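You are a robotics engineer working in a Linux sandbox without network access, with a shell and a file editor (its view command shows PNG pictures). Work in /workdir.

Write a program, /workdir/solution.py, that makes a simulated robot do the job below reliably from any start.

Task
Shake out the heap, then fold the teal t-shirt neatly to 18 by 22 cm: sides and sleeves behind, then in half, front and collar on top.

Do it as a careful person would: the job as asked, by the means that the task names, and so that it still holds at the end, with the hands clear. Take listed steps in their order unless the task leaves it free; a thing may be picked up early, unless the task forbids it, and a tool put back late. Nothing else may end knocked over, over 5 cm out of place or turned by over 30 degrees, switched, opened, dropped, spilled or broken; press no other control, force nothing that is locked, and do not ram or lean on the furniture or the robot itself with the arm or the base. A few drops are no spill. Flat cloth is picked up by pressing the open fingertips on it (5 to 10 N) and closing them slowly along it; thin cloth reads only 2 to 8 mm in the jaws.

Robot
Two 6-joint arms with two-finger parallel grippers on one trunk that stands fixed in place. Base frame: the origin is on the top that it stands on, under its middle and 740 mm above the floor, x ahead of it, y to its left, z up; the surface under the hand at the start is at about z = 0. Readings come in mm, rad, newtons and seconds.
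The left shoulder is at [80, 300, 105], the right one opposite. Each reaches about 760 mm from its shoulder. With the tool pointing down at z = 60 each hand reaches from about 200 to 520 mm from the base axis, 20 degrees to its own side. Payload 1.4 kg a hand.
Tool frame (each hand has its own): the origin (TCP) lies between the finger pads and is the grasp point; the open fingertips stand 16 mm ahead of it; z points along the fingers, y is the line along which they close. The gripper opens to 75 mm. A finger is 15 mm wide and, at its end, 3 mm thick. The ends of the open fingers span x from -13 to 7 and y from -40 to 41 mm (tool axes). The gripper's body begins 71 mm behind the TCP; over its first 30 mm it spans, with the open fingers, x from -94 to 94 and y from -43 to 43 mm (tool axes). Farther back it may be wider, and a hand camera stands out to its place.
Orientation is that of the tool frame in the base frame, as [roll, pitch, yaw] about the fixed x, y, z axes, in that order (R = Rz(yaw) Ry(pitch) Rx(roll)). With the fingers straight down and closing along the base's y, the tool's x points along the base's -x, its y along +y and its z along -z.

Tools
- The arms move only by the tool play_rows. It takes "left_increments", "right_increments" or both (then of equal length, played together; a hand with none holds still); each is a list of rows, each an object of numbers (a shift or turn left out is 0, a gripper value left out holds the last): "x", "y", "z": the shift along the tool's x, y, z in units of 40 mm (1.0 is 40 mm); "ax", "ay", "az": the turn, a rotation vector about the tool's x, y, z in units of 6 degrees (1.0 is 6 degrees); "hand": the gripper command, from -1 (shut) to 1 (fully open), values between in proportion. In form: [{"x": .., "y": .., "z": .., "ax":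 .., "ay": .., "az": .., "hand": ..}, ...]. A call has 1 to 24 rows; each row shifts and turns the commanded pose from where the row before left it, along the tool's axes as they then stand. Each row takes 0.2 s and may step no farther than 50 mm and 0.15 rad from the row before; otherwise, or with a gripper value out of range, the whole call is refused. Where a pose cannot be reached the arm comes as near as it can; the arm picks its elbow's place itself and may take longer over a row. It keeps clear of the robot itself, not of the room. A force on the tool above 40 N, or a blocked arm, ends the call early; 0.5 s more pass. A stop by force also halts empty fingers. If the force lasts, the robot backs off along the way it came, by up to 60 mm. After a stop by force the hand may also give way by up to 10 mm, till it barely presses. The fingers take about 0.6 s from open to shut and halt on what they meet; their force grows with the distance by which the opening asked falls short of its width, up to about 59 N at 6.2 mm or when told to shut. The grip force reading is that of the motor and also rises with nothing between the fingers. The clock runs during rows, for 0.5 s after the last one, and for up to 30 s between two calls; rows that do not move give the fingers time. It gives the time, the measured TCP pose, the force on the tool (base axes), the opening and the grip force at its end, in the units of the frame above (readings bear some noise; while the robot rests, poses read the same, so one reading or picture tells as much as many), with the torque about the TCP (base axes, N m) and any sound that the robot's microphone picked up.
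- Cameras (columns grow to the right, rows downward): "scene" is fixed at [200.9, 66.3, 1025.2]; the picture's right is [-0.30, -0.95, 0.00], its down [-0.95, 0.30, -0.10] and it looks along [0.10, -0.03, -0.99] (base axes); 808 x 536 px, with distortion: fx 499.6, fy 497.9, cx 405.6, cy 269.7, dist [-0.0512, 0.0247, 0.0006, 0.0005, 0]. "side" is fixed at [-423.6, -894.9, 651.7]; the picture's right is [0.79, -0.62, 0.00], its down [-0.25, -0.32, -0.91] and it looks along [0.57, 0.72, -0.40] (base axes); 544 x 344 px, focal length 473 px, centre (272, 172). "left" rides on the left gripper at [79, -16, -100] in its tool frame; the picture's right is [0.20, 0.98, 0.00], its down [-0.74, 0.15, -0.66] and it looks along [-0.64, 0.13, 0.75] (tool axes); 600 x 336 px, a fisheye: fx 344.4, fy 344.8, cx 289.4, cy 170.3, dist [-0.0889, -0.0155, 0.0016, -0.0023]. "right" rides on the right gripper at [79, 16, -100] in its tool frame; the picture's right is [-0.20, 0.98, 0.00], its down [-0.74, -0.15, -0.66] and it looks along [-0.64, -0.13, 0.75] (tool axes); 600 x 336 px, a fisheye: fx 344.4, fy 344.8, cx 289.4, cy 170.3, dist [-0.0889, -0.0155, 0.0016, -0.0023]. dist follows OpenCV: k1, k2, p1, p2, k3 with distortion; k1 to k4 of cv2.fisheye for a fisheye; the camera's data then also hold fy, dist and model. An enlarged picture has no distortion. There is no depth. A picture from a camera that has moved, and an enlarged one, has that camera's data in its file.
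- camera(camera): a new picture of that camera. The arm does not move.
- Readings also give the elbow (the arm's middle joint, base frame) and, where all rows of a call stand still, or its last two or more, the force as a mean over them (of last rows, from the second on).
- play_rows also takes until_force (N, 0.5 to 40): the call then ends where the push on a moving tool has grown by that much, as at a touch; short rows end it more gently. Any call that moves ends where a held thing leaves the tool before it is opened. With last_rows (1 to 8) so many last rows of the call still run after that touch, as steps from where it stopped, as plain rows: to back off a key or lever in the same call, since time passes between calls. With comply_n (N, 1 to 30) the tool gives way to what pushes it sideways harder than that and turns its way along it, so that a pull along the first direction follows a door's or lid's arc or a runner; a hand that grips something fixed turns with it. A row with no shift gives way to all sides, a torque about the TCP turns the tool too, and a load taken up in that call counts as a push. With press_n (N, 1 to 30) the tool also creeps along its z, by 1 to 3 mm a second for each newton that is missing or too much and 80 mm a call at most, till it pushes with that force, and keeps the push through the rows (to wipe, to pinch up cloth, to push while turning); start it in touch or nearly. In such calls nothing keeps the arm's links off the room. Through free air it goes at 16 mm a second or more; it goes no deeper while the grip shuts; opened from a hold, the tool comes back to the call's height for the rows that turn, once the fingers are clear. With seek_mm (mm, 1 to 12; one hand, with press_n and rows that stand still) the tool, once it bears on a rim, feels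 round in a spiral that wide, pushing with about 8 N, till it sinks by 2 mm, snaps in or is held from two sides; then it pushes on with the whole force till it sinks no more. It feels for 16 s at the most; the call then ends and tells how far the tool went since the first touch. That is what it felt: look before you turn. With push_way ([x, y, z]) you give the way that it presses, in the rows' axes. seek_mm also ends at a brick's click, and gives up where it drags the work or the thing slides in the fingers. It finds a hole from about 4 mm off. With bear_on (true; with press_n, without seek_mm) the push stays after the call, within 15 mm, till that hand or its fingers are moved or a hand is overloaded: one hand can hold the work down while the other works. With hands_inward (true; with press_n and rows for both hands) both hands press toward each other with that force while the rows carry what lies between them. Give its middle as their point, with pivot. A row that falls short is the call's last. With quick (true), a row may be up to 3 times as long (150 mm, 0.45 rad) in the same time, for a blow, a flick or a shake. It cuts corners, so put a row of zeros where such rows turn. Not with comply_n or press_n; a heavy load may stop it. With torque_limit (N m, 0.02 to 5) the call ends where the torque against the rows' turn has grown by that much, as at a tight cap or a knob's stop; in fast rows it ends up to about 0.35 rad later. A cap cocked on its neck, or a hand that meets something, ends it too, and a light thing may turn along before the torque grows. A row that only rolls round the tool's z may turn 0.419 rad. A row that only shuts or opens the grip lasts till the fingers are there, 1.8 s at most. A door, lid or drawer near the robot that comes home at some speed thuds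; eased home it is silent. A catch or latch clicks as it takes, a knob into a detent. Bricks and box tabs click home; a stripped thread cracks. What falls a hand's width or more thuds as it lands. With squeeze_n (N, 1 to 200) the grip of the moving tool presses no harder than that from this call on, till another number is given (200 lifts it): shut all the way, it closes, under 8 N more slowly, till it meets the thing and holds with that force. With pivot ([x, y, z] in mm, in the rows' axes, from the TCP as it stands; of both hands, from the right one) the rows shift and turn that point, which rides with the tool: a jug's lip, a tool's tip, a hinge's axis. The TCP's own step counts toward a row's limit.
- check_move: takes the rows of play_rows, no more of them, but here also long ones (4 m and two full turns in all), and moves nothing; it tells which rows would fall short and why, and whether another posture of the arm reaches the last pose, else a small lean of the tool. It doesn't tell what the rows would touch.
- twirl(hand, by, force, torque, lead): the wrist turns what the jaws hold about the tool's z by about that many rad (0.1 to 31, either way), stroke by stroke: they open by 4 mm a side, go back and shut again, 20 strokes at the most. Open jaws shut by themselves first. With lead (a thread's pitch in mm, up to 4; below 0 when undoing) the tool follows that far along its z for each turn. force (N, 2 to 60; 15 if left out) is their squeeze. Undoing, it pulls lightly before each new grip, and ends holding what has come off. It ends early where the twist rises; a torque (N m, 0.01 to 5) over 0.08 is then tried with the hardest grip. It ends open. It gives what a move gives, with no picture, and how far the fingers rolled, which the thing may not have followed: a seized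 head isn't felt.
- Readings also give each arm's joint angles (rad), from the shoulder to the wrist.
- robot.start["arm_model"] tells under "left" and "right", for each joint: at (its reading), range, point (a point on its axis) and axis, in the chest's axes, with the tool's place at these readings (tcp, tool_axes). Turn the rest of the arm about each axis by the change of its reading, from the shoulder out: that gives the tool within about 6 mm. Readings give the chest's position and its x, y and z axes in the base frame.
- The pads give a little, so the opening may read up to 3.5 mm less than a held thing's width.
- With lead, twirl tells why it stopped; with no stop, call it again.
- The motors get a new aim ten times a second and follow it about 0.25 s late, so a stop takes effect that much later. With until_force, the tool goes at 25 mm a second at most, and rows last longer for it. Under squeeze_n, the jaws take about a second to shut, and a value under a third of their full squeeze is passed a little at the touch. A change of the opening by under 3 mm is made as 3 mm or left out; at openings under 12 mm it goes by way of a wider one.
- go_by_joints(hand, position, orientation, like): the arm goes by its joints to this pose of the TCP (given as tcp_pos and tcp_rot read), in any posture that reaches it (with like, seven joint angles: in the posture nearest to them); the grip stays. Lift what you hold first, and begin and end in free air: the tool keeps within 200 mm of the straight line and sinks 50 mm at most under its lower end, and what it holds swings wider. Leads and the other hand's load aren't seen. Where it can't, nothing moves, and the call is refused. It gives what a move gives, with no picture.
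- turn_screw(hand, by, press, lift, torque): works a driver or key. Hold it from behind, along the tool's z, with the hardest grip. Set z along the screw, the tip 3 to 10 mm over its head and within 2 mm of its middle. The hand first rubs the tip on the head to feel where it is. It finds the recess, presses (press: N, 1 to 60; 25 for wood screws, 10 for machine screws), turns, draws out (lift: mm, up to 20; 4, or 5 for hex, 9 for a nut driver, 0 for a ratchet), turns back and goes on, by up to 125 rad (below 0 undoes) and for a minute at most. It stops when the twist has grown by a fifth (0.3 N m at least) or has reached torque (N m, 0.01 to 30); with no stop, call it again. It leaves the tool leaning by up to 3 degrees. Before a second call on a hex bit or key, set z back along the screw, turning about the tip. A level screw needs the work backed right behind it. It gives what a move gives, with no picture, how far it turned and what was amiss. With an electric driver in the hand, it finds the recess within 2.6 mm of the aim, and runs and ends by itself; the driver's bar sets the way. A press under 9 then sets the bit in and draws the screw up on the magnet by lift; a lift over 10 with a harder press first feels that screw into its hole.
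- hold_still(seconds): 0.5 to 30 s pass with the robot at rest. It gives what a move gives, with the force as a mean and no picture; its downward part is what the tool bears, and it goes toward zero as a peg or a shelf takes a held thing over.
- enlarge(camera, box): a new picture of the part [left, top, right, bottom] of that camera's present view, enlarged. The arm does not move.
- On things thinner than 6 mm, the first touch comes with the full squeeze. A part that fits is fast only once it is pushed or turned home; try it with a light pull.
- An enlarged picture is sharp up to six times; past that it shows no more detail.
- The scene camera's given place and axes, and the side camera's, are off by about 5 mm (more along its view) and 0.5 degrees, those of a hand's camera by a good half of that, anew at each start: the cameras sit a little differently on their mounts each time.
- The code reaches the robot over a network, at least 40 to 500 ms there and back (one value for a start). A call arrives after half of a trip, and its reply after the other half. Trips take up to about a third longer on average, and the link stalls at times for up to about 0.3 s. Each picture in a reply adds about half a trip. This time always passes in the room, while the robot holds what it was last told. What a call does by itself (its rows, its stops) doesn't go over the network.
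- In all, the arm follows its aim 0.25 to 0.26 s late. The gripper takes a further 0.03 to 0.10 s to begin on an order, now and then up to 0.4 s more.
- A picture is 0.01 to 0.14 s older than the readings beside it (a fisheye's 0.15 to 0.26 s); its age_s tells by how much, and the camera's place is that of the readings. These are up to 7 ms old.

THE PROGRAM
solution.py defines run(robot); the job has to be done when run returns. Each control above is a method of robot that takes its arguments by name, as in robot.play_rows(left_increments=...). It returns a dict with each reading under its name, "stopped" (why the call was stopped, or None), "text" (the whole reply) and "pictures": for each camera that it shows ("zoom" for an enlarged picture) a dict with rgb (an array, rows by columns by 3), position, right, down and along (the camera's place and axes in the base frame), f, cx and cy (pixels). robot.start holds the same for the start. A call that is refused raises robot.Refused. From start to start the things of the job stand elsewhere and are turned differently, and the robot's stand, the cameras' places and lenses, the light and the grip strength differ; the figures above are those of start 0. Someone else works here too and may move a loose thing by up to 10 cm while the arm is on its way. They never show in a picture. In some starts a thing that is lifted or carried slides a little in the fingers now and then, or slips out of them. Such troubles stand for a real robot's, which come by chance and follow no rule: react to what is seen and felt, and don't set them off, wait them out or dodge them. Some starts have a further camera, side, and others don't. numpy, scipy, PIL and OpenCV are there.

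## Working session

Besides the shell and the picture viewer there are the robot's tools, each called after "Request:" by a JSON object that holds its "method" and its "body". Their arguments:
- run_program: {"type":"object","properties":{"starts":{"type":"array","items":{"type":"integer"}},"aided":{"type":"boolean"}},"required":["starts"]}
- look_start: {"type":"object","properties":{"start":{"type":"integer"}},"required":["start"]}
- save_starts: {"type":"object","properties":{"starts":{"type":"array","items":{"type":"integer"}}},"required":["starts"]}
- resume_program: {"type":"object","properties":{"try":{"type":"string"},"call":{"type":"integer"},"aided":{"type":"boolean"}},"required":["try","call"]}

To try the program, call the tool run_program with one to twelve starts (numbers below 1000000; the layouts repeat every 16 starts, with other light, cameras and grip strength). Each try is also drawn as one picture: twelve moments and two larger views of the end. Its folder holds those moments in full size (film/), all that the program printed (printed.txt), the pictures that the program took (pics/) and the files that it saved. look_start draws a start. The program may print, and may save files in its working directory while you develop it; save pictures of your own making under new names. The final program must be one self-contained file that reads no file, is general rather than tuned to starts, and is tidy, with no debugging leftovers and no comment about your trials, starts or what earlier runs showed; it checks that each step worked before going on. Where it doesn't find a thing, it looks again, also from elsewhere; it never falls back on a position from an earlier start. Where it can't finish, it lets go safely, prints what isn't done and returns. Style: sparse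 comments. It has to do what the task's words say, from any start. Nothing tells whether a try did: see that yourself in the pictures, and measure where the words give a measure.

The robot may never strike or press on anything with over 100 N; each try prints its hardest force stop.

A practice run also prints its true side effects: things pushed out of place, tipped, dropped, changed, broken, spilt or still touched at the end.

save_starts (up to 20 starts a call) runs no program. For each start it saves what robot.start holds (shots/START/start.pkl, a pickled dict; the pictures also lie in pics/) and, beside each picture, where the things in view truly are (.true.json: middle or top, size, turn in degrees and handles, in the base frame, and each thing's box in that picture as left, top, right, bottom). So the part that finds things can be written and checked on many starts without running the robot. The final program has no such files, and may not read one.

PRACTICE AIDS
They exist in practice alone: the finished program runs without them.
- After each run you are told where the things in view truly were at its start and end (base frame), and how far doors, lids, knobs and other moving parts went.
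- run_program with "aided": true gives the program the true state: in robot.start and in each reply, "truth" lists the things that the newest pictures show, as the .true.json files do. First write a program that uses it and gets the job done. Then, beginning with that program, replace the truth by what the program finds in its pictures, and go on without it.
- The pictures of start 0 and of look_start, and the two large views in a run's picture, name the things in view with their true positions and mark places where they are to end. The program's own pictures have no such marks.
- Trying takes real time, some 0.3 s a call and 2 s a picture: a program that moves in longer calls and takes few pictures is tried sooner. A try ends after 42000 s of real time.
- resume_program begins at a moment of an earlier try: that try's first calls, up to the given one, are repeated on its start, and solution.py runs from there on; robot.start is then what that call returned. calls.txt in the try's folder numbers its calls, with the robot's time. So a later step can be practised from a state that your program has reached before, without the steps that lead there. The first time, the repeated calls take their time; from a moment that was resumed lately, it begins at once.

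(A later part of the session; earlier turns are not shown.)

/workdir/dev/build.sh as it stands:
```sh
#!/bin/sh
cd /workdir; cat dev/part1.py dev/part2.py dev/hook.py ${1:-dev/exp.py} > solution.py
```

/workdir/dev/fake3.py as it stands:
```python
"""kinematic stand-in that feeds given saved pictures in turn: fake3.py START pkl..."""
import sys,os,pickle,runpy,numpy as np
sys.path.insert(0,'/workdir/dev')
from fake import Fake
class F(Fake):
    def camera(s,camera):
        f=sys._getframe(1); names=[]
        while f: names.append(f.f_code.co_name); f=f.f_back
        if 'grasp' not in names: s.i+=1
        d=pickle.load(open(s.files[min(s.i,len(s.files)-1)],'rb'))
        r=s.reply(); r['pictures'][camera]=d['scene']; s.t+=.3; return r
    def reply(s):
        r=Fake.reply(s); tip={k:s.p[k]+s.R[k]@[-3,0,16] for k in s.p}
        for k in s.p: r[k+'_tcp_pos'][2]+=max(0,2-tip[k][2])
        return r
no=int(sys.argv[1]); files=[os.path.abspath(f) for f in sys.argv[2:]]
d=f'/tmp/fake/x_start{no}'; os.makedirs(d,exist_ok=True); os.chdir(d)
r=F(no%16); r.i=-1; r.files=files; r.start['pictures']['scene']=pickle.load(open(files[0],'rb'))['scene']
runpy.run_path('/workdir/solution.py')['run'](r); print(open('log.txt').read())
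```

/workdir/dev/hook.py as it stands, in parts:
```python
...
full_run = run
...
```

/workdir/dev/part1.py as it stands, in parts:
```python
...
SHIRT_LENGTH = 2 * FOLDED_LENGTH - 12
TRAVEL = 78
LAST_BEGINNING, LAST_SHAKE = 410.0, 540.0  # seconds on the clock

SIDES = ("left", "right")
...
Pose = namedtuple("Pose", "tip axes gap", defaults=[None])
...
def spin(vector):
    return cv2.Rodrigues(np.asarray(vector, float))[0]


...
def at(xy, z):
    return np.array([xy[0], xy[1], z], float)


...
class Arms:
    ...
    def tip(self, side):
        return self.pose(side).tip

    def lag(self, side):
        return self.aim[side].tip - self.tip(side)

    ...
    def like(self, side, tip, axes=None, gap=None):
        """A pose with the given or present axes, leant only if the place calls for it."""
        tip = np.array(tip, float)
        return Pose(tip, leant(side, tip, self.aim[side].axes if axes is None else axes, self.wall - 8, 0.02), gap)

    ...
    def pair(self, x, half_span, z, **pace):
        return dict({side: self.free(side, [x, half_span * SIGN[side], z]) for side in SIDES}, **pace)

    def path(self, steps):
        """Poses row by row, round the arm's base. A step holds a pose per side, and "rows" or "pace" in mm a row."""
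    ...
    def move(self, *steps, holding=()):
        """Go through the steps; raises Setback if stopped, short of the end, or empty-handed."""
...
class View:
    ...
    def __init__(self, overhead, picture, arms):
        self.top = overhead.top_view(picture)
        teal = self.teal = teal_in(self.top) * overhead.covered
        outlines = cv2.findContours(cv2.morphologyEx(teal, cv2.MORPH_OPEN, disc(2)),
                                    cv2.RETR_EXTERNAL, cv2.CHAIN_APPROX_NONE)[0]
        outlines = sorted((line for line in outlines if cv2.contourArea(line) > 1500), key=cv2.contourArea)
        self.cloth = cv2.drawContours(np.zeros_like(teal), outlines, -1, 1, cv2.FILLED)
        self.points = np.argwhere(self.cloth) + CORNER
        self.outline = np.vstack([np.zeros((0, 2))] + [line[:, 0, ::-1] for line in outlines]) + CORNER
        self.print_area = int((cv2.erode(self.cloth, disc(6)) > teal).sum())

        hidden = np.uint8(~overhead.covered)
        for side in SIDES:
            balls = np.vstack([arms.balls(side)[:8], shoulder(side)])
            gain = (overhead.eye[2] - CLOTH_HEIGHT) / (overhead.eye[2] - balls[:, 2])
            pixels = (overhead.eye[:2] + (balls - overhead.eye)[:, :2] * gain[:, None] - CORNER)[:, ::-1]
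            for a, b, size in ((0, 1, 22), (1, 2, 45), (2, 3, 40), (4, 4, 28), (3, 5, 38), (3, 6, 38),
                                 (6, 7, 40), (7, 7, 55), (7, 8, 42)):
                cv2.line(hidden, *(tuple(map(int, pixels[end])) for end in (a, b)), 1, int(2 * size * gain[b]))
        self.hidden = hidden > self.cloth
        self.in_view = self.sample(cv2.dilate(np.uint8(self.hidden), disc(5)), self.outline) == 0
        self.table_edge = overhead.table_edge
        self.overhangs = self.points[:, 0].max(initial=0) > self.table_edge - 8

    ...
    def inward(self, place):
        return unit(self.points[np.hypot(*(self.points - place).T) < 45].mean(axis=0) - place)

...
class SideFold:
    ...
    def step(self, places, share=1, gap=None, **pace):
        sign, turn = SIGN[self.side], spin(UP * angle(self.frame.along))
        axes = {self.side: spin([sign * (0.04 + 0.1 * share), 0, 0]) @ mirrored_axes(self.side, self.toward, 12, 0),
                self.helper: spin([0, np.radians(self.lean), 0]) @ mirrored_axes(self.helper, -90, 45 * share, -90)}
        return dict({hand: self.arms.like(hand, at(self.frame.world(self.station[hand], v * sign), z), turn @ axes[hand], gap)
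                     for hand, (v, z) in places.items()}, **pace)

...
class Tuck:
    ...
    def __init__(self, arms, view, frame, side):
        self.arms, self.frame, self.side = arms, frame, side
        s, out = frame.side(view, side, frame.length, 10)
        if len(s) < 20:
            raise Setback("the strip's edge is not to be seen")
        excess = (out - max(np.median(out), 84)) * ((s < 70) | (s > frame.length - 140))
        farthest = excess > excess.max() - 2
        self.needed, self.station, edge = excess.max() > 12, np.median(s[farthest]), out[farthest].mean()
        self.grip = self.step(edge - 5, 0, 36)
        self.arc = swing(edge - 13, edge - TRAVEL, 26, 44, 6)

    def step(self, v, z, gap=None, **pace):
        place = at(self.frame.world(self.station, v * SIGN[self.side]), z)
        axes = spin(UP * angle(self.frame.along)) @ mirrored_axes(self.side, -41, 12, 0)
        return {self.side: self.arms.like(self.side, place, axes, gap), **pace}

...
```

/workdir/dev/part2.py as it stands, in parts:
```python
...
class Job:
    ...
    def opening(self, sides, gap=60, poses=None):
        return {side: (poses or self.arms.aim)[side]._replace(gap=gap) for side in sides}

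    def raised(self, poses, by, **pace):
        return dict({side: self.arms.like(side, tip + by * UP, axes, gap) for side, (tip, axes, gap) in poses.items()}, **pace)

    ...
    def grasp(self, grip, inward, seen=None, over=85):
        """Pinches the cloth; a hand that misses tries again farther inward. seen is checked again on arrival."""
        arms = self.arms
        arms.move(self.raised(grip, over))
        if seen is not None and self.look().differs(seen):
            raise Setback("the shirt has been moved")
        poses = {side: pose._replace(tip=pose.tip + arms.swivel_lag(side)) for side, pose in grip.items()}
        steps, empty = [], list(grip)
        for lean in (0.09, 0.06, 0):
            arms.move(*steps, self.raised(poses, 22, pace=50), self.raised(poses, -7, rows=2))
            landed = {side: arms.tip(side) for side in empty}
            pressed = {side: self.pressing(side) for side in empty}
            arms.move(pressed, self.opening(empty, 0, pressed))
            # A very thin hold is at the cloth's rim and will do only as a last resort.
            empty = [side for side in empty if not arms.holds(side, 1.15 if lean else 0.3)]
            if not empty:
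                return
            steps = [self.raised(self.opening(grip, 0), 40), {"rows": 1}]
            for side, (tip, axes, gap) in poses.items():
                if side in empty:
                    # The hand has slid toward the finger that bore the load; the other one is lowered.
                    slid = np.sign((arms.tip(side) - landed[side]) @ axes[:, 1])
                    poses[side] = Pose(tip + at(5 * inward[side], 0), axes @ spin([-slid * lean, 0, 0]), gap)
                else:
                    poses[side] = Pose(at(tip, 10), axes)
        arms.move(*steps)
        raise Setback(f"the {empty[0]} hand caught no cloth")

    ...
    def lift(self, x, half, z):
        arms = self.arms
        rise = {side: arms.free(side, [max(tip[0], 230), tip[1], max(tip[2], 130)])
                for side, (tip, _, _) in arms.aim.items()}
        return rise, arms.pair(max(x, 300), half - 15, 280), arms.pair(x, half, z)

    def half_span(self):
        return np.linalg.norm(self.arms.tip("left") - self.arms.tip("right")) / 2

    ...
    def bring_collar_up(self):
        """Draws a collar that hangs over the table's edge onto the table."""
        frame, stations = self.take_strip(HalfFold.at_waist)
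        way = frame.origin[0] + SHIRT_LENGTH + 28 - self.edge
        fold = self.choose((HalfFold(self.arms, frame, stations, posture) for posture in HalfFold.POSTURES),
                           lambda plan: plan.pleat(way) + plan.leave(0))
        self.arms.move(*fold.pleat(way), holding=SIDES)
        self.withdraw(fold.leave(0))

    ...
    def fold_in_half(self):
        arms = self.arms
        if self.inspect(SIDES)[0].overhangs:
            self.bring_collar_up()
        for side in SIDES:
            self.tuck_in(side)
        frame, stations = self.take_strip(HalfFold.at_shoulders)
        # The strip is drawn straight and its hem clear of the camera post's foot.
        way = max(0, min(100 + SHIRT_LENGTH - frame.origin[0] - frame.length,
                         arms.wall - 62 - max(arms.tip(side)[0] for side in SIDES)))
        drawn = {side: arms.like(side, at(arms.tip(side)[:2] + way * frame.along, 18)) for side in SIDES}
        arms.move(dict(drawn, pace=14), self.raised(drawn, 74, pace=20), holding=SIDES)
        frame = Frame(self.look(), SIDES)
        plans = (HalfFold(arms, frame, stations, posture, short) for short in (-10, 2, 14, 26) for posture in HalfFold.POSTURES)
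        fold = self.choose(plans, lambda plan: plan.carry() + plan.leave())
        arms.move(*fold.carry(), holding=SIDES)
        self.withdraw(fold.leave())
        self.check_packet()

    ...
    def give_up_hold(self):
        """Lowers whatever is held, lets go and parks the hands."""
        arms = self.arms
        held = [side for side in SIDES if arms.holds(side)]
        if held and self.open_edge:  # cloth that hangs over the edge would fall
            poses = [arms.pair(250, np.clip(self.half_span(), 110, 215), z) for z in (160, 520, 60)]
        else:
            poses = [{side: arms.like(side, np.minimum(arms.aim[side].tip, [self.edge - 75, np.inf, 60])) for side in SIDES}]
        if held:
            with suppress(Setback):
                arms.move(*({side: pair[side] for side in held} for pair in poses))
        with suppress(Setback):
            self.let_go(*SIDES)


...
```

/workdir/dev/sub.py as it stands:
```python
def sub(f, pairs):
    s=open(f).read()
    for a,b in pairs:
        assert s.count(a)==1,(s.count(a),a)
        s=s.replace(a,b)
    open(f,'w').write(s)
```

View /workdir/tmp2.png

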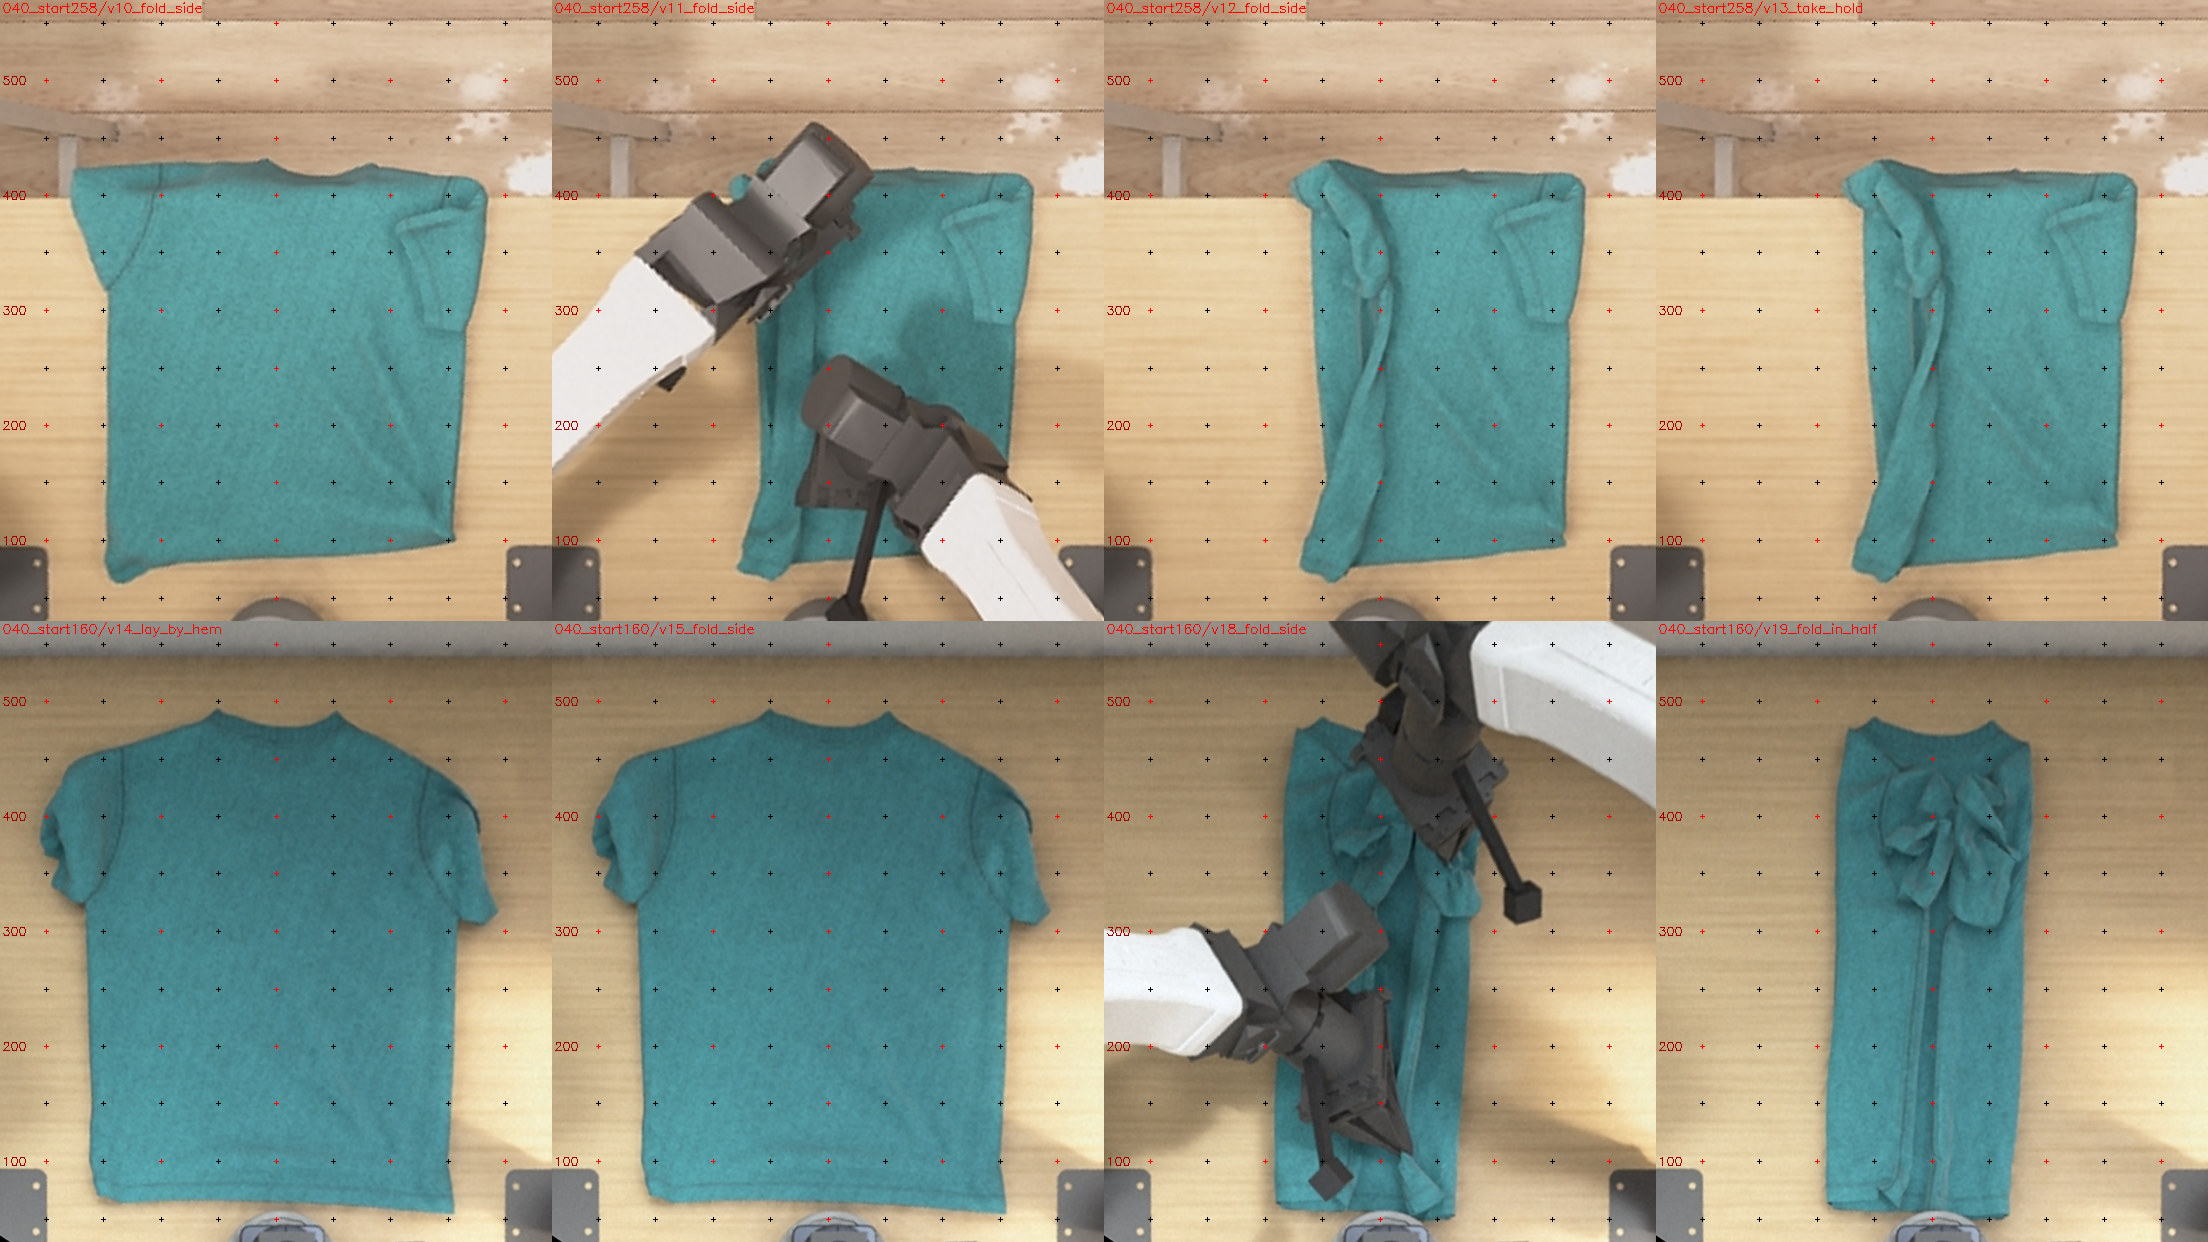

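```bash
cd /workdir; grep -A22 "v15_take_strip" runs/040_start242/log.txt | cut -c1-230;  grep -A22 "v15_take_strip" runs/040_start274/log.txt | grep -E "^#|halffold" | cut -c1-230; grep -A40 "v16_tuck_in" runs/040_start274/log.txt | grep -E "^#|tuck |pinch" | cut -c1-230; grep -A32 "v10_fold_side" runs/040_start226/log.txt | grep -E "^#|sidefold|pinch|\?" | cut -c1-230
```

```text
#75    v15_take_strip area 58224 print 1 open 0.41 top 45.0 [[77, -24, 12], [79, 52, 8], [422, 65, 2], [404, -84, 23], [411, 4, -79]]
frame [74.    4.66] [ 1.   -0.02] 428.0
   side left [83. 82. 83. 84. 86. 88. 88. 88. 85. 81. 79. 73. 74. 78. 67.]
   side right [87. 87. 85. 85. 85. 84. 83. 81. 81. 80. 78. 77. 75. 80. 78.]
    pinch left [300.02  63.86] closing 34 fingers [ 0.26 -0.39 -0.88]
    pinch right [297.98 -58.15] closing 144 fingers [ 0.28  0.38 -0.88]
#76 [163.3|3507] grasp l [301  66  67] e[1 2 1] F[0 3 0] o35.6 f0 t0 | r [298 -58  73] e[0 0 7] F[0 0 2] o36.0 f0 t-0
#78 [165.2|3524] grasp l [306  57  11] e[ 7 -5 12] F[-1  0  4] o35.6 f0 t0 | r [304 -48  21] e[ 6 10 22] F[-2 -3 10] o36.0 f0 t0
#79 [171.3|3679] grasp l [308  49  11] e[  9 -13  19] F[-2  2  8] o2.5 f12 t-0 | r [301 -43  22] e[ 3 15 23] F[-3  0 11] o0.0 f46 t1
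#80 [173.1|3713] grasp l [303  56  12] e[ 4 -7  9] F[0 1 3] o2.5 f11 t-0 | r [298 -52  19] e[ 3  3 20] F[-3 -3 15] o35.6 f0 t5
#81 [174.5|3744] grasp r [300 -48  20] e[ 5  7 21] F[-1 -2 10] o1.8 f59 t5
   halffold ((-70, 26, 8),) {'left': array([225.,  55.]), 'right': array([225., -49.])}
#83 [177.8|3851] bring_collar_up l [171  58  40] e[ 2 -4  6] F[0 0 2] o2.5 f12 t7 | r [169 -45  40] e[2 4 6] F[1 0 2] o1.4 f58 t-7
#84 [178.9|3876] withdraw l [171  58  40] e[ 2 -4  6] F[0 0 0] o21.6 f0 t7 | r [169 -45  40] e[2 4 6] F[1 0 0] o21.6 f0 t-7
#85 [179.9|3895] withdraw l [170  61  35] e[ 1 -2  4] F[0 0 0] o21.6 f0 t7 | r [169 -48  36] e[1 2 5] F[ 1 -1  0] o21.6 f0 t-7
#86 [181.7|3921] withdraw l [172  84  98] e[ 1  0 -3] F[-2  1 -2] o21.6 f0 t0 | r [169 -72 101] e[0 0 0] F[ 0 -1 -2] o21.6 f0 t-0
#87 [183.3|3924] withdraw l [230 219 120] e[ 0 -1  0] F[-1  0 -2] o21.6 f0 t0 | r [ 230 -219  121] e[0 1 1] F[-2 -1 -2] o21.6 f0 t0
#88 [185.6|3930] let_go l [290 408 165] e[ 0 -2  0] F[-3 -1 -2] o74.5 f0 t1 | r [ 289 -411  166] e[-1 -1  1] F[-3  1 -3] o74.5 f0 t-0
#89    v16_tuck_in area 52429 print 0 open 0.37 top 46.0 [[81, -46, 11], [64, 24, 8], [300, 88, 15], [318, -46, 36], [375, 39, 2]]
frame [ 71.48 -24.26] [0.98 0.19] 428.0
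   side left [84. 86. 87. 89. 95. 79. 80. 81. 84. 88. 91. 91. 67.]
   side right [89. 88. 86. 85. 82. 79. 80. 82. 83. 82. 86. 84. 61.]
   tuck left False 171 [[71.0, 18.0], [19.0, 26.0]]
#74    v15_take_strip area 64273 print 0 open 0.47 top 35.0 [[78, -38, 10], [73, 37, 12], [390, 72, 8], [407, -83, 10], [424, 5, -80]]
#75 [155.5|3073] grasp l [292  70  71] e[-1  0  5] F[ 0 -1  2] o36.0 f0 t0 | r [304 -75  71] e[ 4 -6  5] F[ 0 -2 -1] o36.0 f0 t-0
#77 [157.4|3090] grasp l [299  64  12] e[ 5 -7 13] F[-1  1  6] o36.0 f0 t0 | r [302 -58  20] e[ 7  6 21] F[-1 -2 13] o36.0 f0 t-0
#78 [163.5|3230] grasp l [300  60  12] e[  6 -11  15] F[-1  0  6] o4.6 f14 t-0 | r [299 -52  20] e[ 3 12 21] F[-2 -3 12] o0.0 f28 t1
#79 [165.4|3274] grasp l [297  66  13] e[ 3 -6 10] F[-1  0  3] o4.4 f13 t-0 | r [295 -58  19] e[ 3  3 20] F[-3 -1 16] o35.9 f0 t5
#80 [171.5|3407] grasp r [295 -53  19] e[ 3  8 20] F[-1 -2 13] o3.7 f7 t5
   halffold ((-70, 26, 8),) {'left': array([225.,  64.]), 'right': array([225., -55.])}
#82 [174.8|3486] bring_collar_up l [164  59  40] e[ 0 -4  6] F[ 1 -1  2] o4.2 f12 t7 | r [171 -57  42] e[2 6 8] F[0 1 1] o2.0 f59 t-7
#83 [176.0|3516] withdraw l [164  59  40] e[ 1 -4  6] F[-1  1  1] o22.3 f0 t7 | r [171 -57  40] e[1 6 6] F[ 0 -1  1] o21.9 f0 t-7
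#84 [177.1|3536] withdraw l [164  61  35] e[ 0 -2  4] F[-1  0  1] o22.3 f0 t7 | r [170 -60  37] e[0 3 6] F[1 1 2] o21.9 f0 t-7
#85 [178.6|3565] withdraw l [165  85  98] e[-1  0 -3] F[0 0 0] o22.3 f0 t1 | r [170 -85  98] e[-2  0 -3] F[ 0  0 -2] o21.9 f0 t-1
#86 [180.2|3568] withdraw l [228 217 118] e[-2 -3 -2] F[-3 -1 -2] o22.3 f0 t0 | r [ 227 -216  120] e[-3  4  0] F[-1  0 -1] o21.9 f0 t0
#87 [182.6|3573] let_go l [289 412 168] e[-1  2  3] F[-2 -1 -3] o75.0 f0 t0 | r [ 289 -408  165] e[-1  2  0] F[-2  2 -2] o75.0 f0 t-0
#88    v16_tuck_in area 58844 print 0 open 0.41 top 50.0 [[104, -34, 10], [85, 42, 13], [252, 75, 9], [310, -70, 10], [366, 38, 8]]
#88    v16_tuck_in area 58844 print 0 open 0.41 top 50.0 [[104, -34, 10], [85, 42, 13], [252, 75, 9], [310, -70, 10], [366, 38, 8]]
   tuck left True 198 [[127.0, 18.0], [75.0, 26.0]]
    pinch left [278.19 143.  ] closing 51 fingers [ 0.16 -0.13 -0.98]
#90 [185.2|3581] grasp l [277 139  65] e[-1 -4  5] F[-1  0  1] o36.0 f0 t-0
#92 [187.1|3599] grasp l [281 141   5] e[ 1 -5 12] F[ 0  0 10] o36.0 f0 t-0
#93 [188.5|3635] grasp l [281 137   5] e[ 0 -9 12] F[ 0 -1 11] o2.6 f59 t-1
#94 [197.5|3800] tuck_in l [294 408 160] e[ 4 -2 -5] F[-2 -1 -2] o74.8 f0 t0
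#95    v17_tuck_in area 55909 print 99 open 0.39 top 51.0 [[104, -34, 10], [85, 42, 13], [270, 67, 11], [310, -70, 10], [369, 36, 2]]
   tuck right True 253 [[103.0, 18.0], [51.0, 26.0]]
    pinch right [ 339.92 -111.64] closing 132 fingers [ 0.15  0.14 -0.98]
#97 [200.1|3808] grasp r [ 339 -118   63] e[-1 -6  3] F[-2 -1 -1] o36.0 f0 t-0
#99 [202.0|3825] grasp r [ 341 -108    7] e[ 3  0 14] F[ 0 -1  9] o36.0 f0 t-0
#100 [203.4|3858] grasp r [ 337 -103    8] e[-1  5 15] F[1 0 9] o0.0 f45 t2
#101 [205.2|3895] grasp r [ 340 -100    8] e[ 3  3 15] F[ 0  0 12] o35.9 f0 t5
#52    v10_fold_side area 107756 print 0 open 0.79 top 19.0 [[80, -165, 2], [76, 148, 2], [407, 160, -28], [411, -217, -1], [418, 21, -84]]
   sidefold 17 False [('left', 303, 156, 55), ('right', 45, 132, 46)]
    pinch left [365.15 178.51] closing 53 fingers [ 0.16 -0.1  -0.98]
    pinch right [109.67 133.59] closing 95 fingers [-0.28 -0.11 -0.95]
#54 [113.1|2431] grasp l [361 182  59] e[-4  4 -1] F[-1  1  0] o36.1 f0 t1 | r [112 131  61] e[ 3 -2  1] F[-1 -4  0] o35.7 f0 t2
#56 [114.8|2451] grasp l [369 177   6] e[ 5  0 13] F[-2  2  7] o35.7 f0 t1 | r [107 136   7] e[ 0  2 14] F[2 1 6] o35.7 f0 t-3
#57 [120.7|2648] grasp l [366 172   6] e[ 1 -5 13] F[0 0 9] o4.2 f10 t0 | r [106 135   4] e[-1  1 13] F[ 0 -3  3] o0.0 f45 t-3
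    ? arms apart (14, 'row', 4, 'balls', 4, 5)
#58 [122.4|2699] grasp l [366 177   9] e[2 0 6] F[0 2 0] o4.2 f9 t1 | r [112 145   8] e[ 5 16 15] F[ -3 -11   3] o35.7 f0 t-2
    ? arms apart (12, 'row', 0, 'balls', 4, 5)
#59 [123.8|2740] grasp r [112 145   5] e[ 5 16 17] F[-1 -4  2] o0.0 f46 t-2
    ? arms apart (13, 'row', 4, 'balls', 4, 5)
#60 [125.6|2791] grasp l [366 178   9] e[2 1 6] F[-1  0  2] o4.2 f9 t1 | r [105 127   7] e[-2  3 14] F[-1 -3  6] o35.7 f0 t-4
    ? arms apart (12, 'row', 0, 'balls', 4, 5)
#61 [126.9|2828] grasp r [106 126   5] e[-2  3 14] F[-1 -1  2] o0.0 f45 t-5
#62 [128.1|2858] grasp l [363 178  37] e[-1  2 -6] F[-1  1 -2] o4.2 f9 t1 | r [109 133  16] e[  2   9 -15] F[-1 -2 -2] o0.0 f46 t-3
#63 [131.7|2905] let_go l [290 408 165] e[ 0 -2  0] F[-2  0 -1] o74.9 f0 t0 | r [ 287 -409  165] e[-3  1  0] F[-3  1 -3] o74.9 f0 t0
#64    v11_fold_side area 103955 print 0 open 0.76 top 18.0 [[91, -163, 2], [89, 155, 10], [406, 166, -31], [416, -207, -16], [410, 32, -93]]
   sidefold 17 False [('left', 303, 155, 56), ('right', 45, 134, 48)]
    pinch left [367.79 189.11] closing 55 fingers [ 0.17 -0.09 -0.98]
    pinch right [113.74 137.98] closing 97 fingers [-0.28 -0.12 -0.95]
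#66 [134.9|2912] grasp l [364 191  61] e[-4  1  1] F[-2  1  0] o36.1 f0 t1 | r [119 146  58] e[ 6  8 -2] F[-3 -6 -3] o35.7 f0 t5
#68 [136.6|2925] grasp l [371 188   6] e[ 3 -2 13] F[0 1 8] o36.1 f0 t1 | r [114 152   8] e[ 5 14 15] F[ 1 -3  4] o35.7 f0 t0
#69 [138.5|2970] grasp l [370 184   5] e[ 2 -5 12] F[0 1 7] o3.0 f59 t0 | r [112 152   7] e[ 3 14 18] F[ 0 -4  6] o1.9 f59 t0
#70 [141.1|3032] fold_side l [375  81  30] e[-5  1  5] F[-3  2  0] o3.0 f59 t5 | r [125  48  29] e[6 3 1] F[2 2 1] o1.9 f59 t43
```

```bash
cd /workdir; cat > dev/e11.py <<'EOF'
import sys; sys.path.insert(0,'dev')
from sub import sub
sub('dev/part1.py',[
("TRAVEL = 78\n",""),
("edge - TRAVEL,","edge - 78,"),
("self.overhangs = self.points[:, 0].max(initial=0) > self.table_edge - 8",
 "self.overhangs = (self.points[:, 0] > self.table_edge - 6).sum() > 500"),
])
sub('dev/part2.py',[
("""            steps = [self.raised(self.opening(grip, 0), 40), {"rows": 1}]
""","""            sunk = max(-arms.lag(side)[2] for side in empty)
            steps = [self.raised(self.opening(grip, 0), 26 + max(sunk, 12)), {"rows": 1}]
"""),
("""                    poses[side] = Pose(tip + at(5 * inward[side], 0), axes @ spin([-slid * lean, 0, 0]), gap)
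                else:
                    poses[side] = Pose(at(tip, 10), axes)
""","""                    tip = at(tip[:2] + 5 * inward[side], max(tip[2], landed[side][2] - 12))
                    poses[side] = Pose(tip, axes @ spin([-slid * lean, 0, 0]), gap)
                else:
                    poses[side] = Pose(at(tip, max(10, arms.tip(side)[2])), axes)
"""),
("SHIRT_LENGTH + 28 - self.edge","SHIRT_LENGTH + 38 - self.edge"),
("""        # The strip is drawn straight and its hem clear of the camera post's foot.
        way = max(0, min(100 + SHIRT_LENGTH - frame.origin[0] - frame.length,
                         arms.wall - 62 - max(arms.tip(side)[0] for side in SIDES)))
""","""        # The strip is drawn straight and its hem clear of the camera post; close to a wall, by a higher lift.
        needed = max(0, 100 + SHIRT_LENGTH - frame.origin[0] - frame.length)
        way = np.clip(arms.wall - 62 - max(arms.tip(side)[0] for side in SIDES), 0, needed)
"""),
("""        arms.move(dict(drawn, pace=14), self.raised(drawn, 74, pace=20), holding=SIDES)
""","""        arms.move(dict(drawn, pace=14), self.raised(drawn, 74 + min(1.5 * (needed - way), 45), pace=20),
                  self.raised(drawn, 74, pace=20), holding=SIDES)
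"""),
("""        if held and self.open_edge:  # cloth that hangs over the edge would fall
            poses = [arms.pair(250, np.clip(self.half_span(), 110, 215), z) for z in (160, 520, 60)]
        else:
            poses = [{side: arms.like(side, np.minimum(arms.aim[side].tip, [self.edge - 75, np.inf, 60])) for side in SIDES}]
        if held:
            with suppress(Setback):
                arms.move(*({side: pair[side] for side in held} for pair in poses))
""","""        if self.open_edge:  # cloth that hangs over the edge is lifted in first, or it would fall
            steps = [arms.pair(250, np.clip(self.half_span(), 110, 215), z) for z in (160, 520, 60)]
        else:
            steps = [{side: arms.like(side, np.minimum(arms.aim[side].tip, [self.edge - 75, np.inf, 60])) for side in held}]
        if held:
            with suppress(Setback):
                arms.move(*({side: step[side] for side in held} for step in steps))
"""),
])
EOF
python3 dev/e11.py; cat > dev/exp.py <<'EOF'
def experiment(robot):
    full_run(robot)
EOF
sh dev/build.sh; python3 dev/fake3.py 155 runs/040_start155/v0*.pkl runs/040_start155/v1*.pkl | grep -vE "side (left|right)" | tail -32 | cut -c1-200; python3 dev/fake3.py 226 runs/040_start226/v0*.pkl runs/040_start226/v1[02-9]*.pkl runs/040_start226/v19*.pkl| grep -vE "side (left|right)" | grep -A60 "v14_fold_in_half" | cut -c1-200; cat dev/part1.py dev/part2.py > /tmp/clean.py; python3 -m pyflakes /tmp/clean.py; awk 'length>125' /tmp/clean.py | wc -l
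```

```text
#309 [503.4|20] grasp l [210 -78   2] e[ 0  0 19] F[0 0 0] o4 f0 t0
#310 [507.5|20] take_tail l [ 260 -200  540] e[0 0 0] F[0 0 0] o4 f0 t0
#311 [510.8|20] take_tail l [280 310  95] e[0 0 0] F[0 0 0] o4 f0 t-0
#312    v65_take_tail area 30797 print 705 open 0.19 top 97.0 [[232, -120, 2], [216, -62, 1], [179, -13, 1], [303, -108, 1], [248, -57, 61]]
#313 [512.6|20] take_tail l [280 100  50] e[0 0 0] F[0 0 0] o4 f0 t0
#314 [514.9|20] let_go l [290 410 165] e[0 0 0] F[0 0 0] o75.0 f0 t-0
#315    v66_take_hold area 30797 print 705 open 0.19 top 97.0 [[232, -120, 2], [216, -62, 1], [179, -13, 1], [303, -108, 1], [248, -57, 61]]
fit 0.6475409 0
    pinch left [210.03 -78.3 ] closing 11 fingers [ 0. -0. -1.]
#316 [517.5|21] grasp l [210 -78  85] e[0 0 0] F[0 0 0] o50.0 f0 t0
#318 [519.3|21] grasp l [210 -78   2] e[0 0 9] F[0 0 0] o50.0 f0 t0
#319 [520.4|21] grasp l [210 -78   2] e[ 0  0 19] F[0 0 0] o4 f0 t0
#320 [524.5|21] take_tail l [ 260 -200  540] e[0 0 0] F[0 0 0] o4 f0 t0
#321 [527.8|21] take_tail l [280 310  95] e[0 0 0] F[0 0 0] o4 f0 t-0
#322    v67_take_tail area 30797 print 705 open 0.19 top 97.0 [[232, -120, 2], [216, -62, 1], [179, -13, 1], [303, -108, 1], [248, -57, 61]]
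#323 [529.6|21] take_tail l [280 100  50] e[0 0 0] F[0 0 0] o4 f0 t0
#324 [531.9|21] let_go l [290 410 165] e[0 0 0] F[0 0 0] o75.0 f0 t-0
#325    v68_take_hold area 30797 print 705 open 0.19 top 97.0 [[232, -120, 2], [216, -62, 1], [179, -13, 1], [303, -108, 1], [248, -57, 61]]
fit 0.6475409 0
    pinch left [210.03 -78.3 ] closing 11 fingers [ 0. -0. -1.]
#326 [534.5|21] grasp l [210 -78  85] e[0 0 0] F[0 0 0] o50.0 f0 t0
#328 [536.3|21] grasp l [210 -78   2] e[0 0 9] F[0 0 0] o50.0 f0 t0
#329 [537.4|21] grasp l [210 -78   2] e[ 0  0 19] F[0 0 0] o4 f0 t0
#330 [541.5|21] take_tail l [ 260 -200  540] e[0 0 0] F[0 0 0] o4 f0 t0
#331 [544.8|21] take_tail l [280 310  95] e[0 0 0] F[0 0 0] o4 f0 t-0
#332    v69_take_tail area 30797 print 705 open 0.19 top 97.0 [[232, -120, 2], [216, -62, 1], [179, -13, 1], [303, -108, 1], [248, -57, 61]]
#333 [546.6|21] take_tail l [280 100  50] e[0 0 0] F[0 0 0] o4 f0 t0
#334 [548.9|21] let_go l [290 410 165] e[0 0 0] F[0 0 0] o75.0 f0 t-0
setback: the shirt could not be spread out
#335 [550.2|21] let_go l [290 410 165] e[0 0 0] F[0 0 0] o75.0 f0 t-0 | r [ 290 -410  165] e[0 0 0] F[0 0 0] o75.0 f0 t0
Not done: the shirt is not properly shaken out, nor folded at its sides, nor folded in half.

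#70    v14_fold_in_half area 57362 print 0 open 0.19 top 97.0 [[201, 117, 2], [168, 66, 1], [158, 7, 1], [144, 161, 1], [144, 86, 61]]
frame [84.21  5.05] [1.   0.07] 428.0
#71    v15_take_strip area 57371 print 0 open 0.19 top 97.0 [[201, 117, 2], [168, 66, 1], [158, 7, 1], [144, 161, 1], [144, 86, 61]]
frame [84.82  4.95] [1.   0.07] 428.0
    pinch left [304.89  85.62] closing 39 fingers [ 0.29 -0.37 -0.88]
    pinch right [313.61 -43.65] closing 149 fingers [ 0.24  0.4  -0.88]
#72 [110.4|3] grasp l [305  86  66] e[0 0 0] F[0 0 0] o36.0 f0 t0 | r [314 -44  66] e[0 0 0] F[0 0 0] o36.0 f0 t-0
#74 [112.0|3] grasp l [305  86   2] e[0 0 3] F[0 0 0] o36.0 f0 t0 | r [314 -44   2] e[0 0 3] F[0 0 0] o36.0 f0 t-0
#75 [113.1|3] grasp l [305  86   2] e[ 0  0 17] F[0 0 0] o4 f0 t0 | r [314 -44   2] e[ 0  0 17] F[0 0 0] o4 f0 t-0
   halffold ((-70, 26, 8),) {'left': array([225.,  66.]), 'right': array([225., -64.])}
#77 [116.2|4] bring_collar_up l [154  79  34] e[0 0 0] F[0 0 0] o4 f0 t8 | r [163 -58  34] e[0 0 0] F[0 0 0] o4 f0 t-8
#78 [117.1|4] withdraw l [154  79  34] e[0 0 0] F[0 0 0] o22.0 f0 t8 | r [163 -58  34] e[0 0 0] F[0 0 0] o22.0 f0 t-8
#79 [118.0|4] withdraw l [154  79  31] e[0 0 0] F[0 0 0] o22.0 f0 t8 | r [163 -58  31] e[0 0 0] F[0 0 0] o22.0 f0 t-8
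#80 [119.5|4] withdraw l [156 101 101] e[0 0 0] F[0 0 0] o22.0 f0 t0 | r [165 -80 101] e[0 0 0] F[0 0 0] o22.0 f0 t-0
#81 [121.0|4] withdraw l [230 220 120] e[0 0 0] F[0 0 0] o22.0 f0 t0 | r [ 230 -220  120] e[0 0 0] F[0 0 0] o22.0 f0 t0
#82 [122.9|4] let_go l [290 410 165] e[0 0 0] F[0 0 0] o75.0 f0 t-0 | r [ 290 -410  165] e[0 0 0] F[0 0 0] o75.0 f0 t0
#83    v16_tuck_in area 55530 print 0 open 0.19 top 97.0 [[201, 117, 2], [168, 66, 1], [158, 7, 1], [144, 161, 1], [144, 86, 61]]
frame [ 72.61 -16.43] [0.99 0.16] 314.6361567627244
   tuck left True 259 [[92.0, 18.0], [30.0, 26.0]]
    pinch left [310.82 128.07] closing 58 fingers [ 0.18 -0.11 -0.98]
#85 [124.9|4] grasp l [311 128  60] e[0 0 0] F[0 0 0] o36.0 f0 t0
#87 [126.5|4] grasp l [311 128   2] e[0 0 9] F[0 0 0] o36.0 f0 t0
#88 [127.6|4] grasp l [311 128   2] e[ 0  0 19] F[0 0 0] o4 f0 t0
#89 [131.9|4] tuck_in l [290 410 165] e[0 0 0] F[0 0 0] o75.0 f0 t-0
#90    v17_tuck_in area 53438 print 1 open 0.19 top 97.0 [[201, 117, 2], [168, 66, 1], [158, 7, 1], [144, 161, 1], [144, 86, 61]]
frame [71.69 -5.5 ] [1.   0.07] 322.37649391188324
   tuck right True 258 [[86.0, 18.0], [24.0, 26.0]]
    pinch right [335.64 -85.59] closing 135 fingers [ 0.15  0.15 -0.98]
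#92 [134.1|4] grasp r [336 -86  60] e[0 0 0] F[0 0 0] o36.0 f0 t-0
#94 [135.7|4] grasp r [336 -86   2] e[0 0 9] F[0 0 0] o36.0 f0 t-0
#95 [136.8|4] grasp r [336 -86   2] e[ 0  0 19] F[0 0 0] o4 f0 t-0
#96 [141.1|4] tuck_in r [ 290 -410  165] e[0 0 0] F[0 0 0] o75.0 f0 t0
#97    v18_take_strip area 53440 print 0 open 0.19 top 97.0 [[201, 117, 2], [168, 66, 1], [158, 7, 1], [144, 161, 1], [144, 86, 61]]
frame [71.88 -6.02] [1.   0.07] 322.2617725952563
    pinch left [362.03  88.65] closing 55 fingers [ 0.46 -0.32 -0.83]
    pinch right [369.68 -41.13] closing 133 fingers [ 0.41  0.38 -0.83]
#98 [143.3|4] grasp l [362  89  60] e[0 0 0] F[0 0 0] o36.0 f0 t-0 | r [370 -41  60] e[0 0 0] F[0 0 0] o36.0 f0 t0
#100 [144.9|4] grasp l [362  89   2] e[0 0 9] F[0 0 0] o36.0 f0 t0 | r [370 -41   2] e[0 0 9] F[0 0 0] o36.0 f0 t0
#101 [146.0|4] grasp l [362  89   2] e[ 0  0 19] F[0 0 0] o4 f0 t0 | r [370 -41   2] e[ 0  0 19] F[0 0 0] o4 f0 t0
#102 [149.7|4] fold_in_half l [496  98  92] e[0 0 0] F[0 0 0] o4 f0 t0 | r [503 -32  92] e[0 0 0] F[0 0 0] o4 f0 t0
#103    v19_fold_in_half area 53440 print 0 open 0.19 top 97.0 [[201, 117, 2], [168, 66, 1], [158, 7, 1], [144, 161, 1], [144, 86, 61]]
frame [71.88 -6.02] [1.   0.07] 322.2617725952563
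   halffold ((-70, 26, 8), -10) {'left': array([402.,  75.]), 'right': array([401., -55.])}
#105 [154.1|4] fold_in_half l [95 75 18] e[0 0 0] F[0 0 0] o4 f0 t8 | r [105 -63  18] e[0 0 0] F[0 0 0] o4 f0 t-8
#106 [155.0|4] withdraw l [95 75 18] e[0 0 0] F[0 0 0] o22.0 f0 t8 | r [105 -63  18] e[0 0 0] F[0 0 0] o22.0 f0 t-8
#107 [156.1|4] withdraw l [73 73 15] e[0 0 0] F[0 0 0] o22.0 f0 t8 | r [ 83 -64  15] e[0 0 0] F[0 0 0] o22.0 f0 t-8
#108 [157.6|4] withdraw l [75 95 85] e[0 0 0] F[0 0 0] o22.0 f0 t0 | r [ 85 -86  85] e[0 0 0] F[0 0 0] o22.0 f0 t0
#109 [159.1|4] withdraw l [230 220 120] e[0 0 0] F[0 0 0] o22.0 f0 t-0 | r [ 230 -220  120] e[0 0 0] F[0 0 0] o22.0 f0 t0
#110 [161.0|4] let_go l [290 410 165] e[0 0 0] F[0 0 0] o75.0 f0 t-0 | r [ 290 -410  165] e[0 0 0] F[0 0 0] o75.0 f0 t0
#111    v20_check_packet area 53440 print 0 open 0.19 top 97.0 [[201, 117, 2], [168, 66, 1], [158, 7, 1], [144, 161, 1], [144, 86, 61]]
folded 193.00491333007812 328.3277587890625 0.912640535108204 257 68.24954212300622
setback: it measures 19.3 by 32.8 cm, or is uneven
#113 [162.9|4] let_go l [290 410 165] e[0 0 0] F[0 0 0] o75.0 f0 t-0 | r [ 290 -410  165] e[0 0 0] F[0 0 0] o75.0 f0 t0
#114    v21_take_hold area 53440 print 0 open 0.19 top 97.0 [[201, 117, 2], [168, 66, 1], [158, 7, 1], [144, 161, 1], [144, 86, 61]]
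fit 0.6191446 0
    pinch left [357.91  82.9 ] closing 132 fingers [ 0.  0. -1.]
#115 [165.1|5] grasp l [358  83  85] e[0 0 0] F[0 0 0] o50.0 f0 t-0
#117 [166.9|5] grasp l [358  83   2] e[0 0 9] F[0 0 0] o50.0 f0 t-0
#118 [168.0|5] grasp l [358  83   2] e[ 0  0 19] F[0 0 0] o4 f0 t-0
#119 [172.7|5] take_tail l [ 260 -200  540] e[0 0 0] F[0 0 0] o4 f0 t-0
#120 [176.0|5] take_tail l [280 310  95] e[0 0 0] F[0 0 0] o4 f0 t0
4
python3.13: No module named pyflakes
```

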